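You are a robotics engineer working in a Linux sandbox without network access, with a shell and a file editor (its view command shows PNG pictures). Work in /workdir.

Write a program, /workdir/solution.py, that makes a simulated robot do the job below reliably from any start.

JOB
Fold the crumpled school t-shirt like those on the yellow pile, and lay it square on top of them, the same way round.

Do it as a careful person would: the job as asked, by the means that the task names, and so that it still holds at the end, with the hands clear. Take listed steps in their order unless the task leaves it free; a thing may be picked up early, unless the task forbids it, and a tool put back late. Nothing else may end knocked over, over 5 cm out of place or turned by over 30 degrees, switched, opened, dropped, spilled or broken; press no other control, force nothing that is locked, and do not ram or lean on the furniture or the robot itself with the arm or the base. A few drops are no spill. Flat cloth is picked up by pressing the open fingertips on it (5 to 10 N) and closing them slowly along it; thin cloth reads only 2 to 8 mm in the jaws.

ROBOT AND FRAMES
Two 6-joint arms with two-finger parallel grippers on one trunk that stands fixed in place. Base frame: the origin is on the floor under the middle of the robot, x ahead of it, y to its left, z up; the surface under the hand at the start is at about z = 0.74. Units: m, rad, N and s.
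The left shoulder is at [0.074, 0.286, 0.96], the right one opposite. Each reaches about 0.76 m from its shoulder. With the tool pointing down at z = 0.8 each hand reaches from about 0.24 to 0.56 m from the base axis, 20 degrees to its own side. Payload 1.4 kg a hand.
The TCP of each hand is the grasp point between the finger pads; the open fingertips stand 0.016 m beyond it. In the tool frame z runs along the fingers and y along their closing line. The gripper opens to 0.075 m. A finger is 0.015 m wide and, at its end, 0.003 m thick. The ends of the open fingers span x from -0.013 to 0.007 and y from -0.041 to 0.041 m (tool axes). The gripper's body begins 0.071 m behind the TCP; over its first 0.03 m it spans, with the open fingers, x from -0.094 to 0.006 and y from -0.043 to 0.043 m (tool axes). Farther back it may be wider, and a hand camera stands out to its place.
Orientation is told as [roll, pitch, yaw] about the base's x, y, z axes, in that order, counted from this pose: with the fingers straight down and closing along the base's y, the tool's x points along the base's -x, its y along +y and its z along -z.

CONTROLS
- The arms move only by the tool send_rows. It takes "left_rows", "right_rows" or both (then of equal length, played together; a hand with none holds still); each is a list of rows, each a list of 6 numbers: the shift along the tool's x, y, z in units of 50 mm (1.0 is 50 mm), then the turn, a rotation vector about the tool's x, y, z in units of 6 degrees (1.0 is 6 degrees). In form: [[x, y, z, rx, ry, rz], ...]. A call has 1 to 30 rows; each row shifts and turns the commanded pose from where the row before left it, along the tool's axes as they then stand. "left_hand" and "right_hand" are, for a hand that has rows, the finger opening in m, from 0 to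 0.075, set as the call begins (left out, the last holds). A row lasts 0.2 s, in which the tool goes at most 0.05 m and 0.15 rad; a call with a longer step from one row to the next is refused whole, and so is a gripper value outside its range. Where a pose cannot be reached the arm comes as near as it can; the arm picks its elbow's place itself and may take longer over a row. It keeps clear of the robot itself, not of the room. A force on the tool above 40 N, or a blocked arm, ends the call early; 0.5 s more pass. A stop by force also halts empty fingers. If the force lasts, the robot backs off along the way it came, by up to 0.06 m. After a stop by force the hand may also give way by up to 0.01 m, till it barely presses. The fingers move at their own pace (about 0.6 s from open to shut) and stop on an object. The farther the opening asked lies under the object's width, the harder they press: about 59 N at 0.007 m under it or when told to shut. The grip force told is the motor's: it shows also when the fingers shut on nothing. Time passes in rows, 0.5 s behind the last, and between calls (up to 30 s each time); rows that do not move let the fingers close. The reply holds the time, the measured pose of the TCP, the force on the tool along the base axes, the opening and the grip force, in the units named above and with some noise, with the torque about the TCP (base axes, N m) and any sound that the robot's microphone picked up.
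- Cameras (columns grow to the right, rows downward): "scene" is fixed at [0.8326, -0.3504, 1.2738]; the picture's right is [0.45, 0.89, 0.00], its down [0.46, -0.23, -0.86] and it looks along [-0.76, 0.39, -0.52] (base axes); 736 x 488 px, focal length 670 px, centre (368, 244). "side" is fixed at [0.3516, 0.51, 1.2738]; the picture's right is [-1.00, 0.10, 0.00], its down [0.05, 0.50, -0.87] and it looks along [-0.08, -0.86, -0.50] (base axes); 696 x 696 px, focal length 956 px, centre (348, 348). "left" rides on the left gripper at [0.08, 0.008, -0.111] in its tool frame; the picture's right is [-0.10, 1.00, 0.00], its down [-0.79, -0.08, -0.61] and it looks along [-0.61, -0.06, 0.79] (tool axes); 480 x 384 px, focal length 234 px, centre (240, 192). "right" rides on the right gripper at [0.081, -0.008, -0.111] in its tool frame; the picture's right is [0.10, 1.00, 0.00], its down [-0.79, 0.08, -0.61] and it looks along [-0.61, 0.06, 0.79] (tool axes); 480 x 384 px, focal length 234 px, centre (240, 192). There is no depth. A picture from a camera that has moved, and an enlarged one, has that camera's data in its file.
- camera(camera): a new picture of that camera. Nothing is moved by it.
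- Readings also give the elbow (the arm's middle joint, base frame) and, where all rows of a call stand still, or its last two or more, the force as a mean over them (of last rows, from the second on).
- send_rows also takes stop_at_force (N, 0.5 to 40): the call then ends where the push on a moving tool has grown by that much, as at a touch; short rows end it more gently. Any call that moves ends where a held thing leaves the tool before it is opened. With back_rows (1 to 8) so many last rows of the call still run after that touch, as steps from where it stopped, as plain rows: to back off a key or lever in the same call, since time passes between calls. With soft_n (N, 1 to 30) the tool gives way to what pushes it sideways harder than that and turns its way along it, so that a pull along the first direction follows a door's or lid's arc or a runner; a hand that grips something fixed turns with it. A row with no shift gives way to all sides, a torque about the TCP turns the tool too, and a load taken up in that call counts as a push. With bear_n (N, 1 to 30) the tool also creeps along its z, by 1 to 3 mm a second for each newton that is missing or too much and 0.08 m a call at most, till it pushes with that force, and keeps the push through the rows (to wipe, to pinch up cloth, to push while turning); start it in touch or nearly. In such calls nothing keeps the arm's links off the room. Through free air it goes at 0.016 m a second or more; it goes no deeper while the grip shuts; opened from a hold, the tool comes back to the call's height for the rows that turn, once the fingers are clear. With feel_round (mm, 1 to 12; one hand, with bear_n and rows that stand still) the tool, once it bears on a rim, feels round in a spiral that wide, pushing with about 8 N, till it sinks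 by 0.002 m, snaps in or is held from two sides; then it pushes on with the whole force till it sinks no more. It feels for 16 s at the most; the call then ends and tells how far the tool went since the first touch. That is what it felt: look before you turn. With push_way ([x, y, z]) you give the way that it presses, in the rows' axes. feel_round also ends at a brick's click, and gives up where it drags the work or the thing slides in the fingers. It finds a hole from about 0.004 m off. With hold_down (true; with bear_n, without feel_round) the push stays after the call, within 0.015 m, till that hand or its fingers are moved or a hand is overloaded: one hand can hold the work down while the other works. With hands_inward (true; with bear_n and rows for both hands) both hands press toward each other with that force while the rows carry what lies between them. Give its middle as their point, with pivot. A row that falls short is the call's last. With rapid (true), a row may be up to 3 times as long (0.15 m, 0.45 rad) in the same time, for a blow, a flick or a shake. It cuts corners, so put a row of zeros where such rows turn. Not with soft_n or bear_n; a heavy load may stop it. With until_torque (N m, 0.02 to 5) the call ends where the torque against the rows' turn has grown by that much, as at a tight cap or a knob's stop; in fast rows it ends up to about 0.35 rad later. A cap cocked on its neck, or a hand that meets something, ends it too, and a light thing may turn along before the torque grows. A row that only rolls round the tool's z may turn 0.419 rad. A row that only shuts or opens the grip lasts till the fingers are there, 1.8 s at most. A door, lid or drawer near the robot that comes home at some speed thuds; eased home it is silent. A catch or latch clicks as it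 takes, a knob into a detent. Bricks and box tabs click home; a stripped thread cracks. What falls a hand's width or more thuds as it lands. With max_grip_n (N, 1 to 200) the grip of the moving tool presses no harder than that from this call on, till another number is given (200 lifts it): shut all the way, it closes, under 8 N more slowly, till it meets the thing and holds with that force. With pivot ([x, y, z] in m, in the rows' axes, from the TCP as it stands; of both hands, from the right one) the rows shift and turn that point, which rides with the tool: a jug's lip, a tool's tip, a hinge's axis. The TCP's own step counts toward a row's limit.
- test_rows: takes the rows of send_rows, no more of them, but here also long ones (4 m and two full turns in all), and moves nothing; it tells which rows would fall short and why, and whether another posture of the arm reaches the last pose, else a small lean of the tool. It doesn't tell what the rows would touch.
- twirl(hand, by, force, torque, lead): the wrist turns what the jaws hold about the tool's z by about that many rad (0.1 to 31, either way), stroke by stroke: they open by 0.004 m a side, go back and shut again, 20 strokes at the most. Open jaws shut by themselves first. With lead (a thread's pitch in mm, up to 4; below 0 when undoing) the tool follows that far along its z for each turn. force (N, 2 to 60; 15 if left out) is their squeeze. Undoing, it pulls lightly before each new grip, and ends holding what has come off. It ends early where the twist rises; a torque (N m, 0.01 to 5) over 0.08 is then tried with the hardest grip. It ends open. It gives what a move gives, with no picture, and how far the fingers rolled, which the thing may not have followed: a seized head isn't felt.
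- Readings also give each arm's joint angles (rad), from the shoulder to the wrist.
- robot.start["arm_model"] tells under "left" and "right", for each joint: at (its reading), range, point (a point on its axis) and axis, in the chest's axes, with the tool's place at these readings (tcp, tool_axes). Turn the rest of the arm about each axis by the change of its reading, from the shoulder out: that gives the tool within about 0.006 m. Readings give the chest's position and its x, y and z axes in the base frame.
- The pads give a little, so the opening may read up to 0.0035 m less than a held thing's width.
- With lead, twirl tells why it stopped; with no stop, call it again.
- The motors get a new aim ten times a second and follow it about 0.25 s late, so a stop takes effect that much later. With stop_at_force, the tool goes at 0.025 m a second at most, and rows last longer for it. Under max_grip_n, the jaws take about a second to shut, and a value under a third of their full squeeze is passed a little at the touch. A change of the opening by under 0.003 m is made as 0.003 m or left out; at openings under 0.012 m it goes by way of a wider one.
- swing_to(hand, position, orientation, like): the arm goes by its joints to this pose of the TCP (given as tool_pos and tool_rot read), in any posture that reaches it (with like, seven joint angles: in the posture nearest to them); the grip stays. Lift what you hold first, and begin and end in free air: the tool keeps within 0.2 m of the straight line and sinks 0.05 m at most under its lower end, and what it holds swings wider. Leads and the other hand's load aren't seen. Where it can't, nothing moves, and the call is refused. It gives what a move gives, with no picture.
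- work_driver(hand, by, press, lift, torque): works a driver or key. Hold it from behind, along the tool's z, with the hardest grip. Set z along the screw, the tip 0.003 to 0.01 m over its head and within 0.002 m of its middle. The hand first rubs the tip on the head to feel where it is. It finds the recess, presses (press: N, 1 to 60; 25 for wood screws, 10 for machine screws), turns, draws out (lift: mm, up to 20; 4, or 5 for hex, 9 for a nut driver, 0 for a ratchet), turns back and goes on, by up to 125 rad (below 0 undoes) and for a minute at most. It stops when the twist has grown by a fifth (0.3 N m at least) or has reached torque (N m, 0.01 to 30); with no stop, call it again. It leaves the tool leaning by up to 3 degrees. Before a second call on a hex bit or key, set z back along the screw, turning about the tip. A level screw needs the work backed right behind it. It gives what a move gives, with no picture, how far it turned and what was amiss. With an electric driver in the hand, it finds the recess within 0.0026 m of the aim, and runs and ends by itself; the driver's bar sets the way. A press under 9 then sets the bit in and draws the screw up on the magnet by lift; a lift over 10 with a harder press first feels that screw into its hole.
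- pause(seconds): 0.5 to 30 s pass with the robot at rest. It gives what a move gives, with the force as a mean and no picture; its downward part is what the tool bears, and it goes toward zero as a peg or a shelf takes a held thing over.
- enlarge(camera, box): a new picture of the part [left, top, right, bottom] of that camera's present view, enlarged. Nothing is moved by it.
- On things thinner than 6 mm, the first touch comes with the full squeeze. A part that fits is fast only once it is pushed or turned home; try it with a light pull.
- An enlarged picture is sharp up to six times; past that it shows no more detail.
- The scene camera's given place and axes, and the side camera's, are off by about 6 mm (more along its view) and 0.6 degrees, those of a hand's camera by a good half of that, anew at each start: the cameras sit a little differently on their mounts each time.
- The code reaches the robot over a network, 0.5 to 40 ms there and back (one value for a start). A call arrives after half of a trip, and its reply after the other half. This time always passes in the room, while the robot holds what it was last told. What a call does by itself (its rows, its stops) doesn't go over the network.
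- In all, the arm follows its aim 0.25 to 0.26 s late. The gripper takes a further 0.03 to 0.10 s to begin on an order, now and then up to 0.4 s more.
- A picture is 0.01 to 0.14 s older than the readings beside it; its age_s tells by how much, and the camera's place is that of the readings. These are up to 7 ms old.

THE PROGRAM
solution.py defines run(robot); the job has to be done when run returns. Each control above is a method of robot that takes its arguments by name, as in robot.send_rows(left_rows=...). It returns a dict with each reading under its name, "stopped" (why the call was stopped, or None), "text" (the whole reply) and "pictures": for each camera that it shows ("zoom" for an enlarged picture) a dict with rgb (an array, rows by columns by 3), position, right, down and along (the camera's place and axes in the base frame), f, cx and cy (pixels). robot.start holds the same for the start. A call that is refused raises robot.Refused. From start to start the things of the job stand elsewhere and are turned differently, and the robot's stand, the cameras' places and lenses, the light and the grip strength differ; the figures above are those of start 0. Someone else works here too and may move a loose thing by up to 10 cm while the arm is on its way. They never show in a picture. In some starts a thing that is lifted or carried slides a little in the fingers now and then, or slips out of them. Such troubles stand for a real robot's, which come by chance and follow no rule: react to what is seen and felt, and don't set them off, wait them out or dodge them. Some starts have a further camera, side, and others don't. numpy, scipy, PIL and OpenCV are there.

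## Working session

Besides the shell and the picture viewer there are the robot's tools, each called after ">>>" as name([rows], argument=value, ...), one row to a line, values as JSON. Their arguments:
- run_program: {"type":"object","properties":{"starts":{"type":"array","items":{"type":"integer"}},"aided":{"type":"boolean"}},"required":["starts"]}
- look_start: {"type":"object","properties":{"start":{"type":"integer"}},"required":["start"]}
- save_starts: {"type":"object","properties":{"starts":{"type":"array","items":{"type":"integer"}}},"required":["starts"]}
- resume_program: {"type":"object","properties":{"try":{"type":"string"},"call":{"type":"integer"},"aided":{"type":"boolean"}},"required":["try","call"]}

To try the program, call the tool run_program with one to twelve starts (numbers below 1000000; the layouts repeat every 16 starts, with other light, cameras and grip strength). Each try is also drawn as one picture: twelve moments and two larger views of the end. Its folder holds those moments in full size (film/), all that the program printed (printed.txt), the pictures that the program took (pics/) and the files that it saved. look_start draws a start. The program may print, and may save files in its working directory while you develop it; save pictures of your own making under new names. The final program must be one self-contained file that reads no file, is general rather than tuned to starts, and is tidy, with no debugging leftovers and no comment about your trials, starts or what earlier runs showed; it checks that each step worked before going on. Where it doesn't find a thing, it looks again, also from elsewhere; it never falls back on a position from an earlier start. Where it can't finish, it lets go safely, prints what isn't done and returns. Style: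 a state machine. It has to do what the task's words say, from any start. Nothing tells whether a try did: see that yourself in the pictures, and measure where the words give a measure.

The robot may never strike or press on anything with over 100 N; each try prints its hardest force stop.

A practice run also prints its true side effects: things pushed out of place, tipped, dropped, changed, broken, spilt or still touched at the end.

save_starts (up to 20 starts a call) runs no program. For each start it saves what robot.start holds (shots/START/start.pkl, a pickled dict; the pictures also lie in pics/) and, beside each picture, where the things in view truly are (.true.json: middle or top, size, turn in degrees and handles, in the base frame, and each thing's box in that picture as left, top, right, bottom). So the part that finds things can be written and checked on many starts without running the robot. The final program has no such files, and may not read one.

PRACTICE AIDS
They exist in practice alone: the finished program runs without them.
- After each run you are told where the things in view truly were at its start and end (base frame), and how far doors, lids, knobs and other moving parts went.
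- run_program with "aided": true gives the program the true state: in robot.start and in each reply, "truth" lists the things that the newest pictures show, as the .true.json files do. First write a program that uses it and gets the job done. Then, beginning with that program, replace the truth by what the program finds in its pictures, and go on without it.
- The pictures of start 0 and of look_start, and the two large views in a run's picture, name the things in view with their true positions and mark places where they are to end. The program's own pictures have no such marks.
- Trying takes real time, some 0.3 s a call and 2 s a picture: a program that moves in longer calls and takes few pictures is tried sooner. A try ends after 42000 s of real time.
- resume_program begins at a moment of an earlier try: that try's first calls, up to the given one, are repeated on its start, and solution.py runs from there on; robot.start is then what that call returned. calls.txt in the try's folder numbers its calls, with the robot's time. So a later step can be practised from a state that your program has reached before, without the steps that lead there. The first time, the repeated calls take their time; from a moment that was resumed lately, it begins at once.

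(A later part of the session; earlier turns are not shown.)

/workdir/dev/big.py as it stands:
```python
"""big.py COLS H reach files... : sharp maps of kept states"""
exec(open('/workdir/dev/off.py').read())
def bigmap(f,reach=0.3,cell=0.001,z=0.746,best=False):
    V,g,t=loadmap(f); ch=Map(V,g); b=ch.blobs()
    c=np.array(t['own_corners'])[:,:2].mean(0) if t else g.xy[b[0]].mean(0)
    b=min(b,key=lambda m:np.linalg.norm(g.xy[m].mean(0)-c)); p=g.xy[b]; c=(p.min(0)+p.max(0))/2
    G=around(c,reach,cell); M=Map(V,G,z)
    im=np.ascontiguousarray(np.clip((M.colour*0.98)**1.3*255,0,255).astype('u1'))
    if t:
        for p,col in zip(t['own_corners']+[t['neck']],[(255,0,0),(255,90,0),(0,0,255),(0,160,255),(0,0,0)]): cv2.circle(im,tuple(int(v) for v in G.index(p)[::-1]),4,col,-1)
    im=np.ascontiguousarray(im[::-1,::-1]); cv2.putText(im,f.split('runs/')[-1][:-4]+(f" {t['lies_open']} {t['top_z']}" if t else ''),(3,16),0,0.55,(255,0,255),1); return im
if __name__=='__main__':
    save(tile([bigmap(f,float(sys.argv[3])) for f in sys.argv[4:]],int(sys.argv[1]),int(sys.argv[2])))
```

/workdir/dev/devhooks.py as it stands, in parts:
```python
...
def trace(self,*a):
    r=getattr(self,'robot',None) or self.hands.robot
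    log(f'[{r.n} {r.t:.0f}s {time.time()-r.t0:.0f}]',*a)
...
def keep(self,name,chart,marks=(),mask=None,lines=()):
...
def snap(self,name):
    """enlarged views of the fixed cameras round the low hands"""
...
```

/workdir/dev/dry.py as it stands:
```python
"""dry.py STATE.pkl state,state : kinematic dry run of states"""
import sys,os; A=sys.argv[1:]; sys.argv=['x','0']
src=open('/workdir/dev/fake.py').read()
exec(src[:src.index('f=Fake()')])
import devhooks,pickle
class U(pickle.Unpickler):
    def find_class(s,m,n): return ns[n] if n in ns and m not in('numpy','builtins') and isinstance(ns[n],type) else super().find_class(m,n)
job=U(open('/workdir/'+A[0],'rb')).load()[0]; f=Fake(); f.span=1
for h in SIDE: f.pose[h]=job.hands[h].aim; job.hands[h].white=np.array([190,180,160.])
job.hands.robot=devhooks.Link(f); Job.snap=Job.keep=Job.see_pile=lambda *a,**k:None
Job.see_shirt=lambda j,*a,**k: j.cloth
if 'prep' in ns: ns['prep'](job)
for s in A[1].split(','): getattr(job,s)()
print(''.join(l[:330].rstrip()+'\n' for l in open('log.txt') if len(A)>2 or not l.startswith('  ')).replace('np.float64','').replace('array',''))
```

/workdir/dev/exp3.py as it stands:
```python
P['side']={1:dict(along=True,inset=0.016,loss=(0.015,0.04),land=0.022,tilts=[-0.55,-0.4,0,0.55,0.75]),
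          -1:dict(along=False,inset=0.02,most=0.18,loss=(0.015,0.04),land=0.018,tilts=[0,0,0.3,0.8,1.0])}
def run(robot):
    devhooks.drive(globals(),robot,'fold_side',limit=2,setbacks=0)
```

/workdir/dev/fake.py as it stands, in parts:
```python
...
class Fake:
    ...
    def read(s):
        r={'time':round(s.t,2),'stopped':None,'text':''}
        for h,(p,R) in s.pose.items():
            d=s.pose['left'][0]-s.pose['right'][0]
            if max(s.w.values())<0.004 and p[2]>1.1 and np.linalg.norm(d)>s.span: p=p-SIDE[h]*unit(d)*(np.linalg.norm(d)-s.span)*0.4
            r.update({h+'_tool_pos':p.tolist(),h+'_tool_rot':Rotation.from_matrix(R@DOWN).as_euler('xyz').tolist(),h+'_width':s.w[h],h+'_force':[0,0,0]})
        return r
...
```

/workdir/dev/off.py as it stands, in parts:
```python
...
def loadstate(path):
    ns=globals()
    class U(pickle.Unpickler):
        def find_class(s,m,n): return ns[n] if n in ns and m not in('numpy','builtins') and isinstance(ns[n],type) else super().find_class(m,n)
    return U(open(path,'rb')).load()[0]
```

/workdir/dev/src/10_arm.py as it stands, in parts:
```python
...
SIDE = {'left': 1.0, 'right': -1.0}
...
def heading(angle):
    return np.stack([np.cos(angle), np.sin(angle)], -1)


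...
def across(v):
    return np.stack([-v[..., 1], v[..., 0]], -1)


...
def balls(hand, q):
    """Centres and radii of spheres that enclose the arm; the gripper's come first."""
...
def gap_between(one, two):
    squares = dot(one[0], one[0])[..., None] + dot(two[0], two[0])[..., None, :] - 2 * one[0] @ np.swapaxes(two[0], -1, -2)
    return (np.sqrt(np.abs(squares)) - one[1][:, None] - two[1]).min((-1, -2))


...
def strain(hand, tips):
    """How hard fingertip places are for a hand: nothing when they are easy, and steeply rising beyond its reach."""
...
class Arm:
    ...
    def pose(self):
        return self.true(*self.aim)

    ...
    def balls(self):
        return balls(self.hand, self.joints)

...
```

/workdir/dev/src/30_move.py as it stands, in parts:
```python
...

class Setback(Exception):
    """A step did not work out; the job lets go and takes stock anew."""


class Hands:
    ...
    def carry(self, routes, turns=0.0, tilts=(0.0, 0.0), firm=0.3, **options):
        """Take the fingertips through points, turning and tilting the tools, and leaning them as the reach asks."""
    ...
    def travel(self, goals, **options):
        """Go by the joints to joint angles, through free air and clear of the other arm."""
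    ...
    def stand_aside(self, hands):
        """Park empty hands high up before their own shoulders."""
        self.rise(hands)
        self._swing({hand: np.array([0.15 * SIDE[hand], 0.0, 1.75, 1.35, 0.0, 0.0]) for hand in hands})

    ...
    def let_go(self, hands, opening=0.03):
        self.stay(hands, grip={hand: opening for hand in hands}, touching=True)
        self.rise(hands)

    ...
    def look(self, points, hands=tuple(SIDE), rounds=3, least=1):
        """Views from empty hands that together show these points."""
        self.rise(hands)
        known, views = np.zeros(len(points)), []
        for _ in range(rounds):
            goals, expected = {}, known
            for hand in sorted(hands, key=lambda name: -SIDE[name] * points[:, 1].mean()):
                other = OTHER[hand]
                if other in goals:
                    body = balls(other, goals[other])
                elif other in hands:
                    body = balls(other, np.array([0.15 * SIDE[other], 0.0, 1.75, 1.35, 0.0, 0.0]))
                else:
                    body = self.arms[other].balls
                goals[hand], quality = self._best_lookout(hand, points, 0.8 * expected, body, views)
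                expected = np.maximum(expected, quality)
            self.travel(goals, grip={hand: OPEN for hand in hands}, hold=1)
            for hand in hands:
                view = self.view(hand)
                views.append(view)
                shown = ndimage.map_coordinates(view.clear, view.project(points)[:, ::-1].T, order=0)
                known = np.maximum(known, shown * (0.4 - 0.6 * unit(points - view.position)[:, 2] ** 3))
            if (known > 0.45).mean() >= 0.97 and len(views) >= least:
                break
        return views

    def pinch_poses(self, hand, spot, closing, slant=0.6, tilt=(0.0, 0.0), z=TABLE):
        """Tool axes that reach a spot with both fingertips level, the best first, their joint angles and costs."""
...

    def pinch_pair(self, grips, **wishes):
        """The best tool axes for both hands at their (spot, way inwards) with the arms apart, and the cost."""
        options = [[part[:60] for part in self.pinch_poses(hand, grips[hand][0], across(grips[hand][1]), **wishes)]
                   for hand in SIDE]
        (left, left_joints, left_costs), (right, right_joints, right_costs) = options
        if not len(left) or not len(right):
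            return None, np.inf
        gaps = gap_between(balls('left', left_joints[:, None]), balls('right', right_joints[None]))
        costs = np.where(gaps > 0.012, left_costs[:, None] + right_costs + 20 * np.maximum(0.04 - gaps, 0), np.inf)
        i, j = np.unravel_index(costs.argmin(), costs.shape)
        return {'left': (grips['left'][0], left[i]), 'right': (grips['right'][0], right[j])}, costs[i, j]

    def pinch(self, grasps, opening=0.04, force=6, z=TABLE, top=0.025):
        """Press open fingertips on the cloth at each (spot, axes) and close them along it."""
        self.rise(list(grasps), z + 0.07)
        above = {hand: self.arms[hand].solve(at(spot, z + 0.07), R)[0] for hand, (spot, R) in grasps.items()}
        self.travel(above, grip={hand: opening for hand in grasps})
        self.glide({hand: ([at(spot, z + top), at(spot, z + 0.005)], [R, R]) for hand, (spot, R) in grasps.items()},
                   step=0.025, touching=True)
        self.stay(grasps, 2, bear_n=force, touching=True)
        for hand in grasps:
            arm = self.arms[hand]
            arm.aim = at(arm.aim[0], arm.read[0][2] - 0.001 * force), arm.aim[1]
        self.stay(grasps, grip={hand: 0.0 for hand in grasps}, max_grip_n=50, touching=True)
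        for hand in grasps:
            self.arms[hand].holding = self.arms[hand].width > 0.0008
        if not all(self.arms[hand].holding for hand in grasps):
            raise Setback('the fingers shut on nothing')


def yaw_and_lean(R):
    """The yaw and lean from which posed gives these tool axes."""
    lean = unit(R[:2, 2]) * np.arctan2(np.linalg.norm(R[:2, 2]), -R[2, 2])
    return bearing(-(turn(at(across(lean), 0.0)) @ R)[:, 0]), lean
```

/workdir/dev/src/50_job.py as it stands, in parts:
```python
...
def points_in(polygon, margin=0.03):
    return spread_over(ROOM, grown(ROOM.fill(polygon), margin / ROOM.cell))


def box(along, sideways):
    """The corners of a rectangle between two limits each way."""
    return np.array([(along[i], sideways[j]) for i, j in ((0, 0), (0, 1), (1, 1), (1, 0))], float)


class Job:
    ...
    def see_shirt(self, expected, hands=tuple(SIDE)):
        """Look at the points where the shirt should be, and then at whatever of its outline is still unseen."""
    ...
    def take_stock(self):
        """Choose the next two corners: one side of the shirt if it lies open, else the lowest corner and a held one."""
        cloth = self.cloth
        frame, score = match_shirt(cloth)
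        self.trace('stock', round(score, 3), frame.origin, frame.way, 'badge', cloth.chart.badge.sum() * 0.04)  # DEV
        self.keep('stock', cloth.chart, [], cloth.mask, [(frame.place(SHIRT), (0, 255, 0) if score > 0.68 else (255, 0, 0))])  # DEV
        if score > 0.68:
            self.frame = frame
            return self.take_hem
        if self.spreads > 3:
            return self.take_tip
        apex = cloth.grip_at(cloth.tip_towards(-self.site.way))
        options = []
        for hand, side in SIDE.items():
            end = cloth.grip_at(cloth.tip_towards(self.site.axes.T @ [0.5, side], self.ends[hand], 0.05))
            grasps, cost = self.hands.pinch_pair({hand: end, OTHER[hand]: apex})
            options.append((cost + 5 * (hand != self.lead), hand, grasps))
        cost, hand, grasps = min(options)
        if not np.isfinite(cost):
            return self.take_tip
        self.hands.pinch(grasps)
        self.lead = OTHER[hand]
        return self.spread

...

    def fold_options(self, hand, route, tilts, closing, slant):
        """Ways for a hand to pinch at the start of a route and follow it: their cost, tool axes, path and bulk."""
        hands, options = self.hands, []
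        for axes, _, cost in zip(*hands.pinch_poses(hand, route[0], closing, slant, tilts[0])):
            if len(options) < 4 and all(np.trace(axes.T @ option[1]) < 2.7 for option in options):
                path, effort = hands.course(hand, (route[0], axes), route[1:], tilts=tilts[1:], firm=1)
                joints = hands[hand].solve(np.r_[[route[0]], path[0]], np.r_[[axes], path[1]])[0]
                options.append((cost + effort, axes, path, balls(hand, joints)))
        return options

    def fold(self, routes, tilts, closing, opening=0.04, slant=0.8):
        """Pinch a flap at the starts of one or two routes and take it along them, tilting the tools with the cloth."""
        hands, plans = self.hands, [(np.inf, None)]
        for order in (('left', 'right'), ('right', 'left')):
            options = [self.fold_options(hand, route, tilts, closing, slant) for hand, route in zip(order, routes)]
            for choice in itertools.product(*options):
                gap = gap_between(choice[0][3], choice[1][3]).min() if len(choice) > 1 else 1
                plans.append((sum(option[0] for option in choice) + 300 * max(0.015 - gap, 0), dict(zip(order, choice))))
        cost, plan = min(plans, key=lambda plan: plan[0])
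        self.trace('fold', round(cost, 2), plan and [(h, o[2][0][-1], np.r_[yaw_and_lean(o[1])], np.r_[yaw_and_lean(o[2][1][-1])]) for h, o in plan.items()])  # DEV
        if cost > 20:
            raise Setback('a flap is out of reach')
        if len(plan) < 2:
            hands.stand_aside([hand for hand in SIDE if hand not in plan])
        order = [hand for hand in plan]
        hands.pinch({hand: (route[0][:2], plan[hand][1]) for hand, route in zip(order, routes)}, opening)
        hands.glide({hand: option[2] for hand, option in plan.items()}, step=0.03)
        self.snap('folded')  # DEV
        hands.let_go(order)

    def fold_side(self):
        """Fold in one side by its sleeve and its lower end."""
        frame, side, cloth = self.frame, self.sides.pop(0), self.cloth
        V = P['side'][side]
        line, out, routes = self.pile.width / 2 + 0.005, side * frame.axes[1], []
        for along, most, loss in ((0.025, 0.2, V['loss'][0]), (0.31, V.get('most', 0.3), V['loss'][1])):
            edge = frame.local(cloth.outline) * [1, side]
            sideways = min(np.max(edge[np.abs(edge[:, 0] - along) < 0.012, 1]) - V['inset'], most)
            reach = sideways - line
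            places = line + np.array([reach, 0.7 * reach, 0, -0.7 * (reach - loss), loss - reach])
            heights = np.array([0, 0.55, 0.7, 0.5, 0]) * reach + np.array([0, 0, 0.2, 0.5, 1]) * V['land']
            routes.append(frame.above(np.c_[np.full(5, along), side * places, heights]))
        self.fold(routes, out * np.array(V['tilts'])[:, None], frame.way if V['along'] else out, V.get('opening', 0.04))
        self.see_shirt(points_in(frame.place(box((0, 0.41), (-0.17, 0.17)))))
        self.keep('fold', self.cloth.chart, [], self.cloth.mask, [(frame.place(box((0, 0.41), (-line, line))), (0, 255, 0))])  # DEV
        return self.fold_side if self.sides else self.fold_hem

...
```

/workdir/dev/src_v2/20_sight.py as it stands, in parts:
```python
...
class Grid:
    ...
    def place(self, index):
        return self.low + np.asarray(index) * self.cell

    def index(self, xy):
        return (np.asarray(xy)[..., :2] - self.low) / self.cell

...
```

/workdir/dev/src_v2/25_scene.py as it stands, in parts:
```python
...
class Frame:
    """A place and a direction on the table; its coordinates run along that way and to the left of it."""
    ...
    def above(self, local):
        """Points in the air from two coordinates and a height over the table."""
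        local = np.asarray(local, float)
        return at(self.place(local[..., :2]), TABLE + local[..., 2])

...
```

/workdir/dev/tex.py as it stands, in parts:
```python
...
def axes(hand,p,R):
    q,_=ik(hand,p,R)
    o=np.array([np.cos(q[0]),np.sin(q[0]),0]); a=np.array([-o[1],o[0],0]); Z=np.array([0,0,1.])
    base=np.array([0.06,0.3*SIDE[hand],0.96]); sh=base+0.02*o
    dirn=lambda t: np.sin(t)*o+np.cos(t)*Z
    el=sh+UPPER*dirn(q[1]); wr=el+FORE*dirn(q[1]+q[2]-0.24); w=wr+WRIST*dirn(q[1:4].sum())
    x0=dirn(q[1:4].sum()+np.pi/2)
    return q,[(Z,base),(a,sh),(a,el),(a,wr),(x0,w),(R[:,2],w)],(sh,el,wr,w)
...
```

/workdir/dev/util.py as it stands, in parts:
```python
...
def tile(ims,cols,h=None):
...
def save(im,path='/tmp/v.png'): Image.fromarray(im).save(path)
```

```bash
cd /workdir; cat > dev/last.py <<'E'
"""last.py N COLS H reach [pattern]: maps and snaps of the newest N runs"""
import sys; A=sys.argv[1:]; __name__='x'
exec(open('/workdir/dev/big.py').read())
import re,os
n,cols,h,reach=int(A[0]),int(A[1]),int(A[2]),float(A[3]); pat=A[4] if len(A)>4 else '.'
ims=[]
for d in sorted(glob.glob('/workdir/runs/0*'))[-n:]:
    for f in sorted(glob.glob(d+'/m*.pkl')+glob.glob(d+'/s0*.jpg'),key=lambda f:os.path.basename(f)[1:]):
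        if not re.search(pat,os.path.basename(f)): continue
        if f.endswith('pkl'): ims.append(bigmap(f,reach))
        else:
            im=np.array(Image.open(f).convert('RGB')); w=im.shape[1]; H=im.shape[0]; im=np.ascontiguousarray(im[:,(w-H)//2:(w+H)//2]); cv2.putText(im,f.split('runs/')[-1][:-4],(3,16),0,0.55,(255,0,255),1); ims.append(im)
save(tile(ims,cols,h))
E
cat > dev/lg.sh <<'E'
#!/bin/bash
# lg.sh N [all]
for d in $(ls -d /workdir/runs/0* | tail -$1); do echo $d; if [ -z "$2" ]; then grep -v '^   \|^resumed\|travel conf\|STATE' $d/log.txt; else tail -n +2 $d/log.txt; fi | sed 's/np.float64//g; s/array//g' | cut -c1-${3:-220}; done
E
chmod +x dev/lg.sh; dev/lg.sh 1 all; python dev/last.py 1 3 560 0.28
```

```text
/workdir/runs/016_start2
[87 124s 0] STATE fold_side
[87 124s 1] fold 2.43 [('right', ([0.258, 0.054, 0.762]), ([1.814, 0.   , 0.   ]), ([1.814, 0.007, 0.375])), ('left', ([0.543, 0.037, 0.762]), ([ 1.291, -0.024, -0.084]), ([1.291, 0.237, 0.25 ]))]
[87 124s 1] travel conflict [ 0.041  0.033  0.023  0.015  0.004 -0.003 -0.007 -0.014 -0.018 -0.017 -0.012 -0.009 -0.005 -0.004  0.001  0.001]
   88 128.1s dt3.9 real7 l n12 tip[0.298 0.334 0.981] lag[-1.  0.  0.] F[3.6, 0.0, 1.8] w0.0748 | r n12 tip[ 0.299 -0.335  0.985] lag[-1.  2.  3.] F[3.3, -0.5, 1.0] w0.0745 ['rapid'] 
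   89 130.5s dt2.4 real4 r n9 tip[0.261 0.132 0.812] lag[ 1. -2.  2.] F[-3.1, -8.7, 0.2] w0.0405 ['rapid', 'right_hand'] 
   90 132.2s dt1.7 real3 l n6 tip[0.541 0.177 0.823] lag[-5. 12. 13.] F[-9.4, 1.9, 0.1] w0.0399 ['rapid', 'left_hand'] [('left hand out of reach, approached as far as the arm can', 'row 6 (row 6: the arm would meet the o
   91 133.0s dt0.8 real2 l n4 tip[0.54  0.177 0.821] lag[-6. 12. 76.] F[-4.0, -0.5, 0.8] w0.0399 | r n4 tip[0.261 0.135 0.798] lag[ 1.  1. 53.] F[-0.9, -1.4, 1.1] w0.0405 [] [('left hand out of reach, approached as far a
[91 133s 17] ENDTraceback (most recent call last):
  File "/workdir/dev/last.py", line 13, in <module>
    save(tile(ims,cols,h))
         ~~~~^^^^^^^^^^^^
  File "/workdir/dev/util.py", line 34, in tile
    H=max(i.shape[0] for i in ims); W=max(i.shape[1] for i in ims)
ValueError: max() iterable argument is empty
```

View /tmp/v.png

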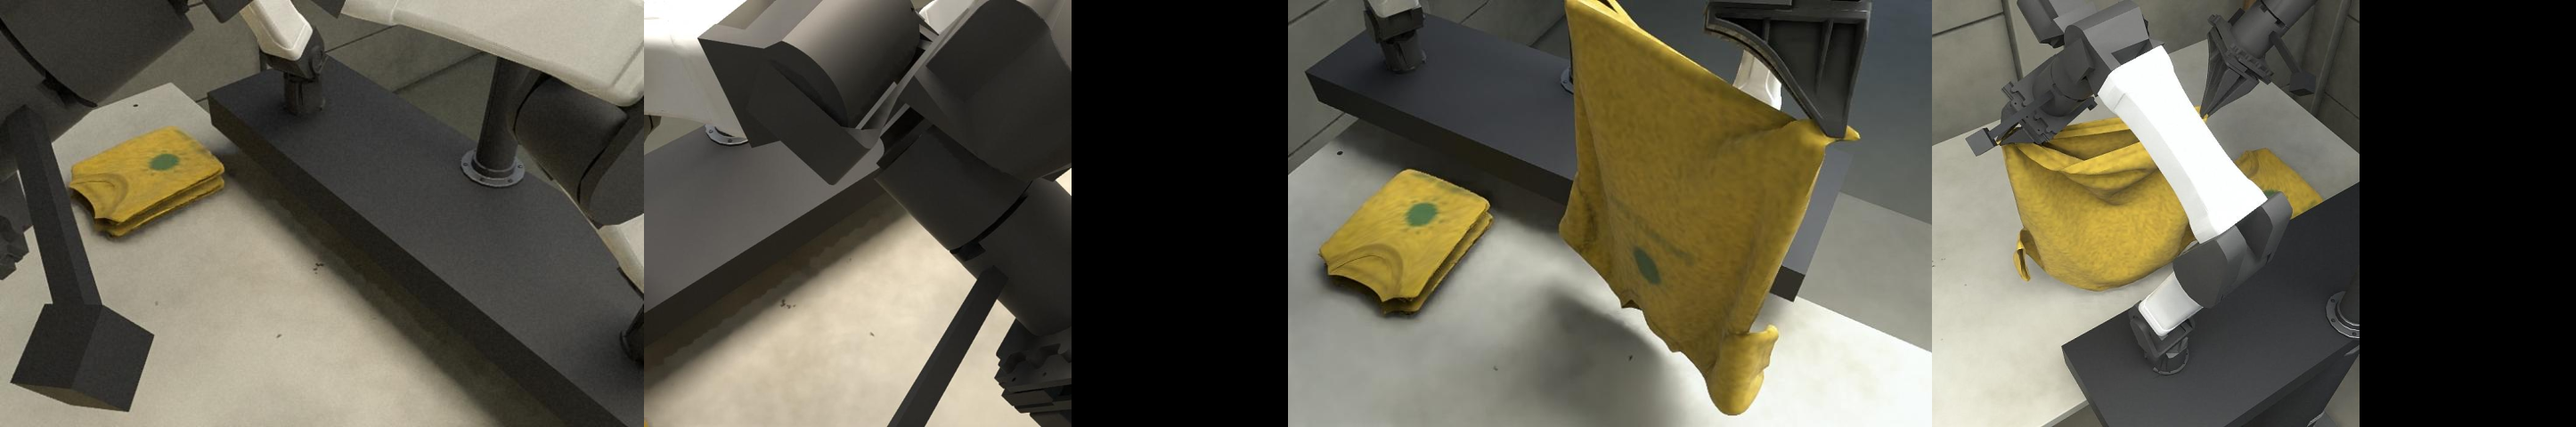

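```bash
cd /workdir; cat > /tmp/feas.py <<'E'
exec(open('/workdir/dev/off.py').read())
job=loadstate('/workdir/runs/013_start2/state_0087_fold_side.pkl'); H=job.hands
for a in H.arms.values(): a.errors[:]=0
def best(hand,spot,closing):
    return H.pinch_poses(hand,spot,closing,0.8)
def pair(a,b,closing):
    out=9
    for l,r in((a,b),(b,a)):
        L=[x[:50] for x in best('left',l,closing)]; R=[x[:50] for x in best('right',r,closing)]
        if not len(L[0]) or not len(R[0]): continue
        g=gap_between(balls('left',L[1][:,None]),balls('right',R[1][None]))
        out=min(out,np.where(g>0.025,L[2][:,None]+R[2],9).min())
    return out
for ang in (0,30,45,60,90):
  print('angle',ang)
  for cx in (0.38,0.43,0.48):
    row=[]
    for cy in (-0.2,-0.1,0,0.1,0.2):
        w=heading(np.radians(ang)); F=Frame(np.array([cx,cy])-0.2*w,w)
        c=[max(pair(F.place((0.02,s*0.14)),F.place((0.31,s*0.22)),F.axes[1]),pair(F.place((0.02,s*0.06)),F.place((0.31,-s*0.0)),F.axes[1])) for s in(1,-1)]
        row.append('%4.1f/%4.1f'%tuple(c))
    print(cx,'  '.join(row))
E
time python /tmp/feas.py
```

```text
angle 0
0.38  0.7/ 9.0   0.7/ 1.7   0.8/ 0.8   1.7/ 0.7   9.0/ 0.7
0.43  0.5/ 4.0   0.4/ 1.7   0.5/ 0.5   1.7/ 0.4   4.0/ 0.5
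0.48  0.6/ 9.0   0.3/ 1.7   0.7/ 0.7   1.7/ 0.3   9.0/ 0.6
angle 30
0.38  9.0/ 9.0   9.0/ 3.1   9.0/ 1.5   9.0/ 1.2   9.0/ 0.5
0.43  1.1/ 9.0   1.0/ 4.3   0.5/ 1.7   1.5/ 2.2   3.4/ 1.2
0.48  1.9/ 9.0   1.4/ 9.0   0.5/ 3.5   0.4/ 2.7   1.2/ 1.9
angle 45
0.38  9.0/ 9.0   9.0/ 9.0   9.0/ 2.4   9.0/ 1.5   9.0/ 0.7
0.43  1.5/ 9.0   0.6/ 9.0   0.5/ 9.0   0.9/ 2.2   2.3/ 1.4
0.48  2.0/ 9.0   1.3/ 9.0   0.4/ 9.0   0.2/ 9.0   0.2/ 2.9
angle 60
0.38  9.0/ 9.0   9.0/ 9.0   9.0/ 3.0   9.0/ 1.5   9.0/ 1.0
0.43  1.1/ 9.0   0.3/ 9.0   0.3/ 9.0   0.2/ 2.3   0.2/ 1.7
0.48  2.1/ 9.0   1.1/ 9.0   0.3/ 9.0   0.1/ 9.0   0.1/ 3.1
angle 90
0.38  9.0/ 1.8   9.0/ 1.4   9.0/ 1.0   9.0/ 0.7   9.0/ 1.1
0.43  1.6/ 9.0   0.8/ 2.4   0.8/ 1.8   0.8/ 2.0   0.7/ 2.3
0.48  0.7/ 9.0   0.3/ 9.0   0.2/ 3.8   0.3/ 3.4   0.3/ 4.4
real	0m18.600s
user	0m17.969s
sys	0m0.820s
```

```bash
cd /workdir; python - <<'E'
p='/workdir/dev/src/50_job.py'; s=open(p).read()
a=s.index('    def fold_options('); b=s.index('    def fold_side(')
new='''    def fold(self, routes, tilts, closing, opening=0.04, slant=0.8):
        """Pinch a flap at the starts of one or two routes and take it along them, tilting the tools with the cloth."""
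        hands, options = self.hands, []
        for order in (('left', 'right'), ('right', 'left')):
            plan = dict(zip(order, routes))
            grasps, cost = hands.choose({hand: (route[0, :2], across(closing)) for hand, route in plan.items()}, slant, tilts[0])
            options.append((cost + sum(strain(hand, route).sum() for hand, route in plan.items()), grasps, plan))
        cost, grasps, plan = min(options, key=lambda option: option[0])
        self.trace('fold', round(cost, 2), grasps and [(h, plan[h][0], plan[h][-1], np.r_[yaw_and_lean(g[1])]) for h, g in grasps.items()])  # DEV
        if cost > 10:
            raise Setback('a flap is out of reach')
        hands.pinch(grasps, opening)
        hands.carry({hand: route[1:] for hand, route in plan.items()}, tilts=tilts[1:], firm=1, step=0.03)
        self.trace('  tilt', [np.r_[yaw_and_lean(hands[h].pose[1])] for h in plan])  # DEV
        self.snap('folded')  # DEV
        hands.let_go(list(plan))

'''
s=s[:a]+new+s[b:]
s=s.replace("self.hands.pinch_pair(","self.hands.choose(")
s=s.replace('''        self.fold(routes, out * np.array(V['tilts'])[:, None], frame.way if V['along'] else out, V.get('opening', 0.04))
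''','''        tilts, closing = out * np.array(V['tilts'])[:, None], frame.way if V['along'] else out
        if V.get('single'):
            routes[1][:, :2] -= np.outer([0, 0.2, 0.5, 0.8, 1], V['single'] * frame.way)
            self.fold(routes[1:], tilts, closing, V.get('opening', 0.04))
            self.see_shirt(points_in(frame.place(box((0, 0.41), (-0.17, 0.17)))))
            self.keep('half', self.cloth.chart, [], self.cloth.mask, [(frame.place(box((0, 0.41), (-line, line))), (0, 255, 0))])  # DEV
            self.fold(routes[:1], tilts, closing, V.get('opening', 0.04))
        else:
            self.fold(routes, tilts, closing, V.get('opening', 0.04))
''')
open(p,'w').write(s)
p='/workdir/dev/src/30_move.py'; s=open(p).read()
a=s.index('    def pinch_pair('); b=s.index('    def pinch(')
s=s[:a]+'''    def choose(self, grips, slant=0.6, tilt=(0.0, 0.0)):
        """The best (spot, tool axes) for one or both hands at their (spot, way inwards), and the cost."""
        options = [[part[:70] for part in self.pinch_poses(hand, spot, across(inward), slant, tilt)]
                   for hand, (spot, inward) in grips.items()]
        axes, joints, costs = zip(*options)
        total = costs[0]
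        if len(grips) > 1:
            one, two = grips
            gaps = gap_between(balls(one, joints[0][:, None]), balls(two, joints[1][None]))
            total = np.where(gaps > 0.018, costs[0][:, None] + costs[1] + 20 * np.maximum(0.04 - gaps, 0), np.inf)
        if not np.isfinite(total).any():
            return None, np.inf
        picks = np.unravel_index(total.argmin(), total.shape)
        return {hand: (grips[hand][0], own[pick]) for hand, own, pick in zip(grips, axes, picks)}, total.min()

'''+s[b:]
s=s.replace('''        self.travel(above, grip={hand: opening for hand in grasps})
''','''        idle = [hand for hand in SIDE if hand not in grasps and not self.arms[hand].holding]
        if idle:
            above[idle[0]] = PARKED * [SIDE[idle[0]], 1, 1, 1, 1, 1]
        self.travel(above, grip={hand: opening for hand in grasps})
''')
s=s.replace("{hand: np.array([0.15 * SIDE[hand], 0.0, 1.75, 1.35, 0.0, 0.0]) for hand in hands}","{hand: PARKED[hand] for hand in hands}")
s=s.replace("np.array([0.15 * SIDE[other], 0.0, 1.75, 1.35, 0.0, 0.0])","PARKED[other]")
s=s.replace("PARKED * [SIDE[idle[0]], 1, 1, 1, 1, 1]","PARKED[idle[0]]")
s=s.replace("\n\nclass Setback","\nPARKED = {hand: np.array([0.25 * side, 0.0, 1.75, 1.35, 0.0, 0.0]) for hand, side in SIDE.items()}\n\n\nclass Setback")
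open(p,'w').write(s)
E
python dev/build.py dev/exp3.py; python dev/dry.py runs/013_start2/state_0087_fold_side.pkl fold_side,fold_side
```

```text
[0 0s 0] fold 1.0 [('right', ([0.26 , 0.134, 0.74 ]), ([0.258, 0.054, 0.762]), ([1.814, 0.   , 0.   ])), ('left', ([0.546, 0.166, 0.74 ]), ([0.543, 0.037, 0.762]), ([ 1.552, -0.011, -0.611]))]
[0 0s 0] travel conflict [0.042 0.038 0.03  0.024 0.016 0.011 0.009 0.003 0.001 0.002 0.006 0.013 0.016 0.019 0.025 0.031]
[7 12s 1]   tilt [([1.814, 0.007, 0.375]), ([1.552, 0.   , 0.   ])]
[9 14s 1] fold 0.55 [('left', ([ 0.255, -0.138,  0.74 ]), ([ 0.256, -0.074,  0.758]), ([ 0.243, -0.254, -0.063])), ('right', ([ 0.539, -0.191,  0.74 ]), ([ 0.541, -0.056,  0.758]), ([-0.018,  0.087, -0.002]))]
[9 14s 1] travel conflict [ 0.01  -0.006 -0.015 -0.027 -0.046 -0.063 -0.077 -0.073 -0.064 -0.06  -0.04  -0.029 -0.016 -0.005  0.01   0.018]
[16 27s 1]   tilt [([ 0.767, -0.009, -0.5  ]), ([-0.018,  0.458, -0.263])]
```

```bash
cd /workdir; ls; ls runs; wc -l dev/src/*.py dev/*.py; cat dev/exp3.py
```

```text
dev
pics
runs
shots
solution.py
start0
002_start1
003_start12
003_start13
003_start14
003_start4
004_start0
005_start0
006_start0
007_start0
008_start0
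008_start1
008_start12
008_start13
008_start15
008_start2
008_start3
008_start4
008_start5
008_start7
008_start8
008_start9
009_start0
009_start1
009_start10
009_start12
009_start15
009_start2
009_start3
009_start4
009_start5
009_start7
009_start8
009_start9
010_start0
010_start2
010_start5
010_start9
011_start2
012_start9
013_start2
014_start9
015_start2
016_start2
  252 dev/src/10_arm.py
  227 dev/src/20_sight.py
  142 dev/src/25_scene.py
  283 dev/src/30_move.py
   69 dev/src/40_shirt.py
  374 dev/src/50_job.py
   13 dev/big.py
   72 dev/bot.py
   11 dev/build.py
  105 dev/devhooks.py
   14 dev/dry.py
   21 dev/exp1.py
    1 dev/exp2.py
    4 dev/exp3.py
   71 dev/fake.py
   33 dev/kin.py
   13 dev/last.py
   11 dev/maps.py
   28 dev/off.py
   14 dev/show.py
   89 dev/tex.py
   41 dev/util.py
 1888 total
P['side']={1:dict(along=True,inset=0.016,loss=(0.015,0.04),land=0.022,tilts=[-0.55,-0.4,0,0.55,0.75]),
          -1:dict(along=False,inset=0.02,most=0.18,loss=(0.015,0.04),land=0.018,tilts=[0,0,0.3,0.8,1.0])}
def run(robot):
    devhooks.drive(globals(),robot,'fold_side',limit=2,setbacks=0)
```

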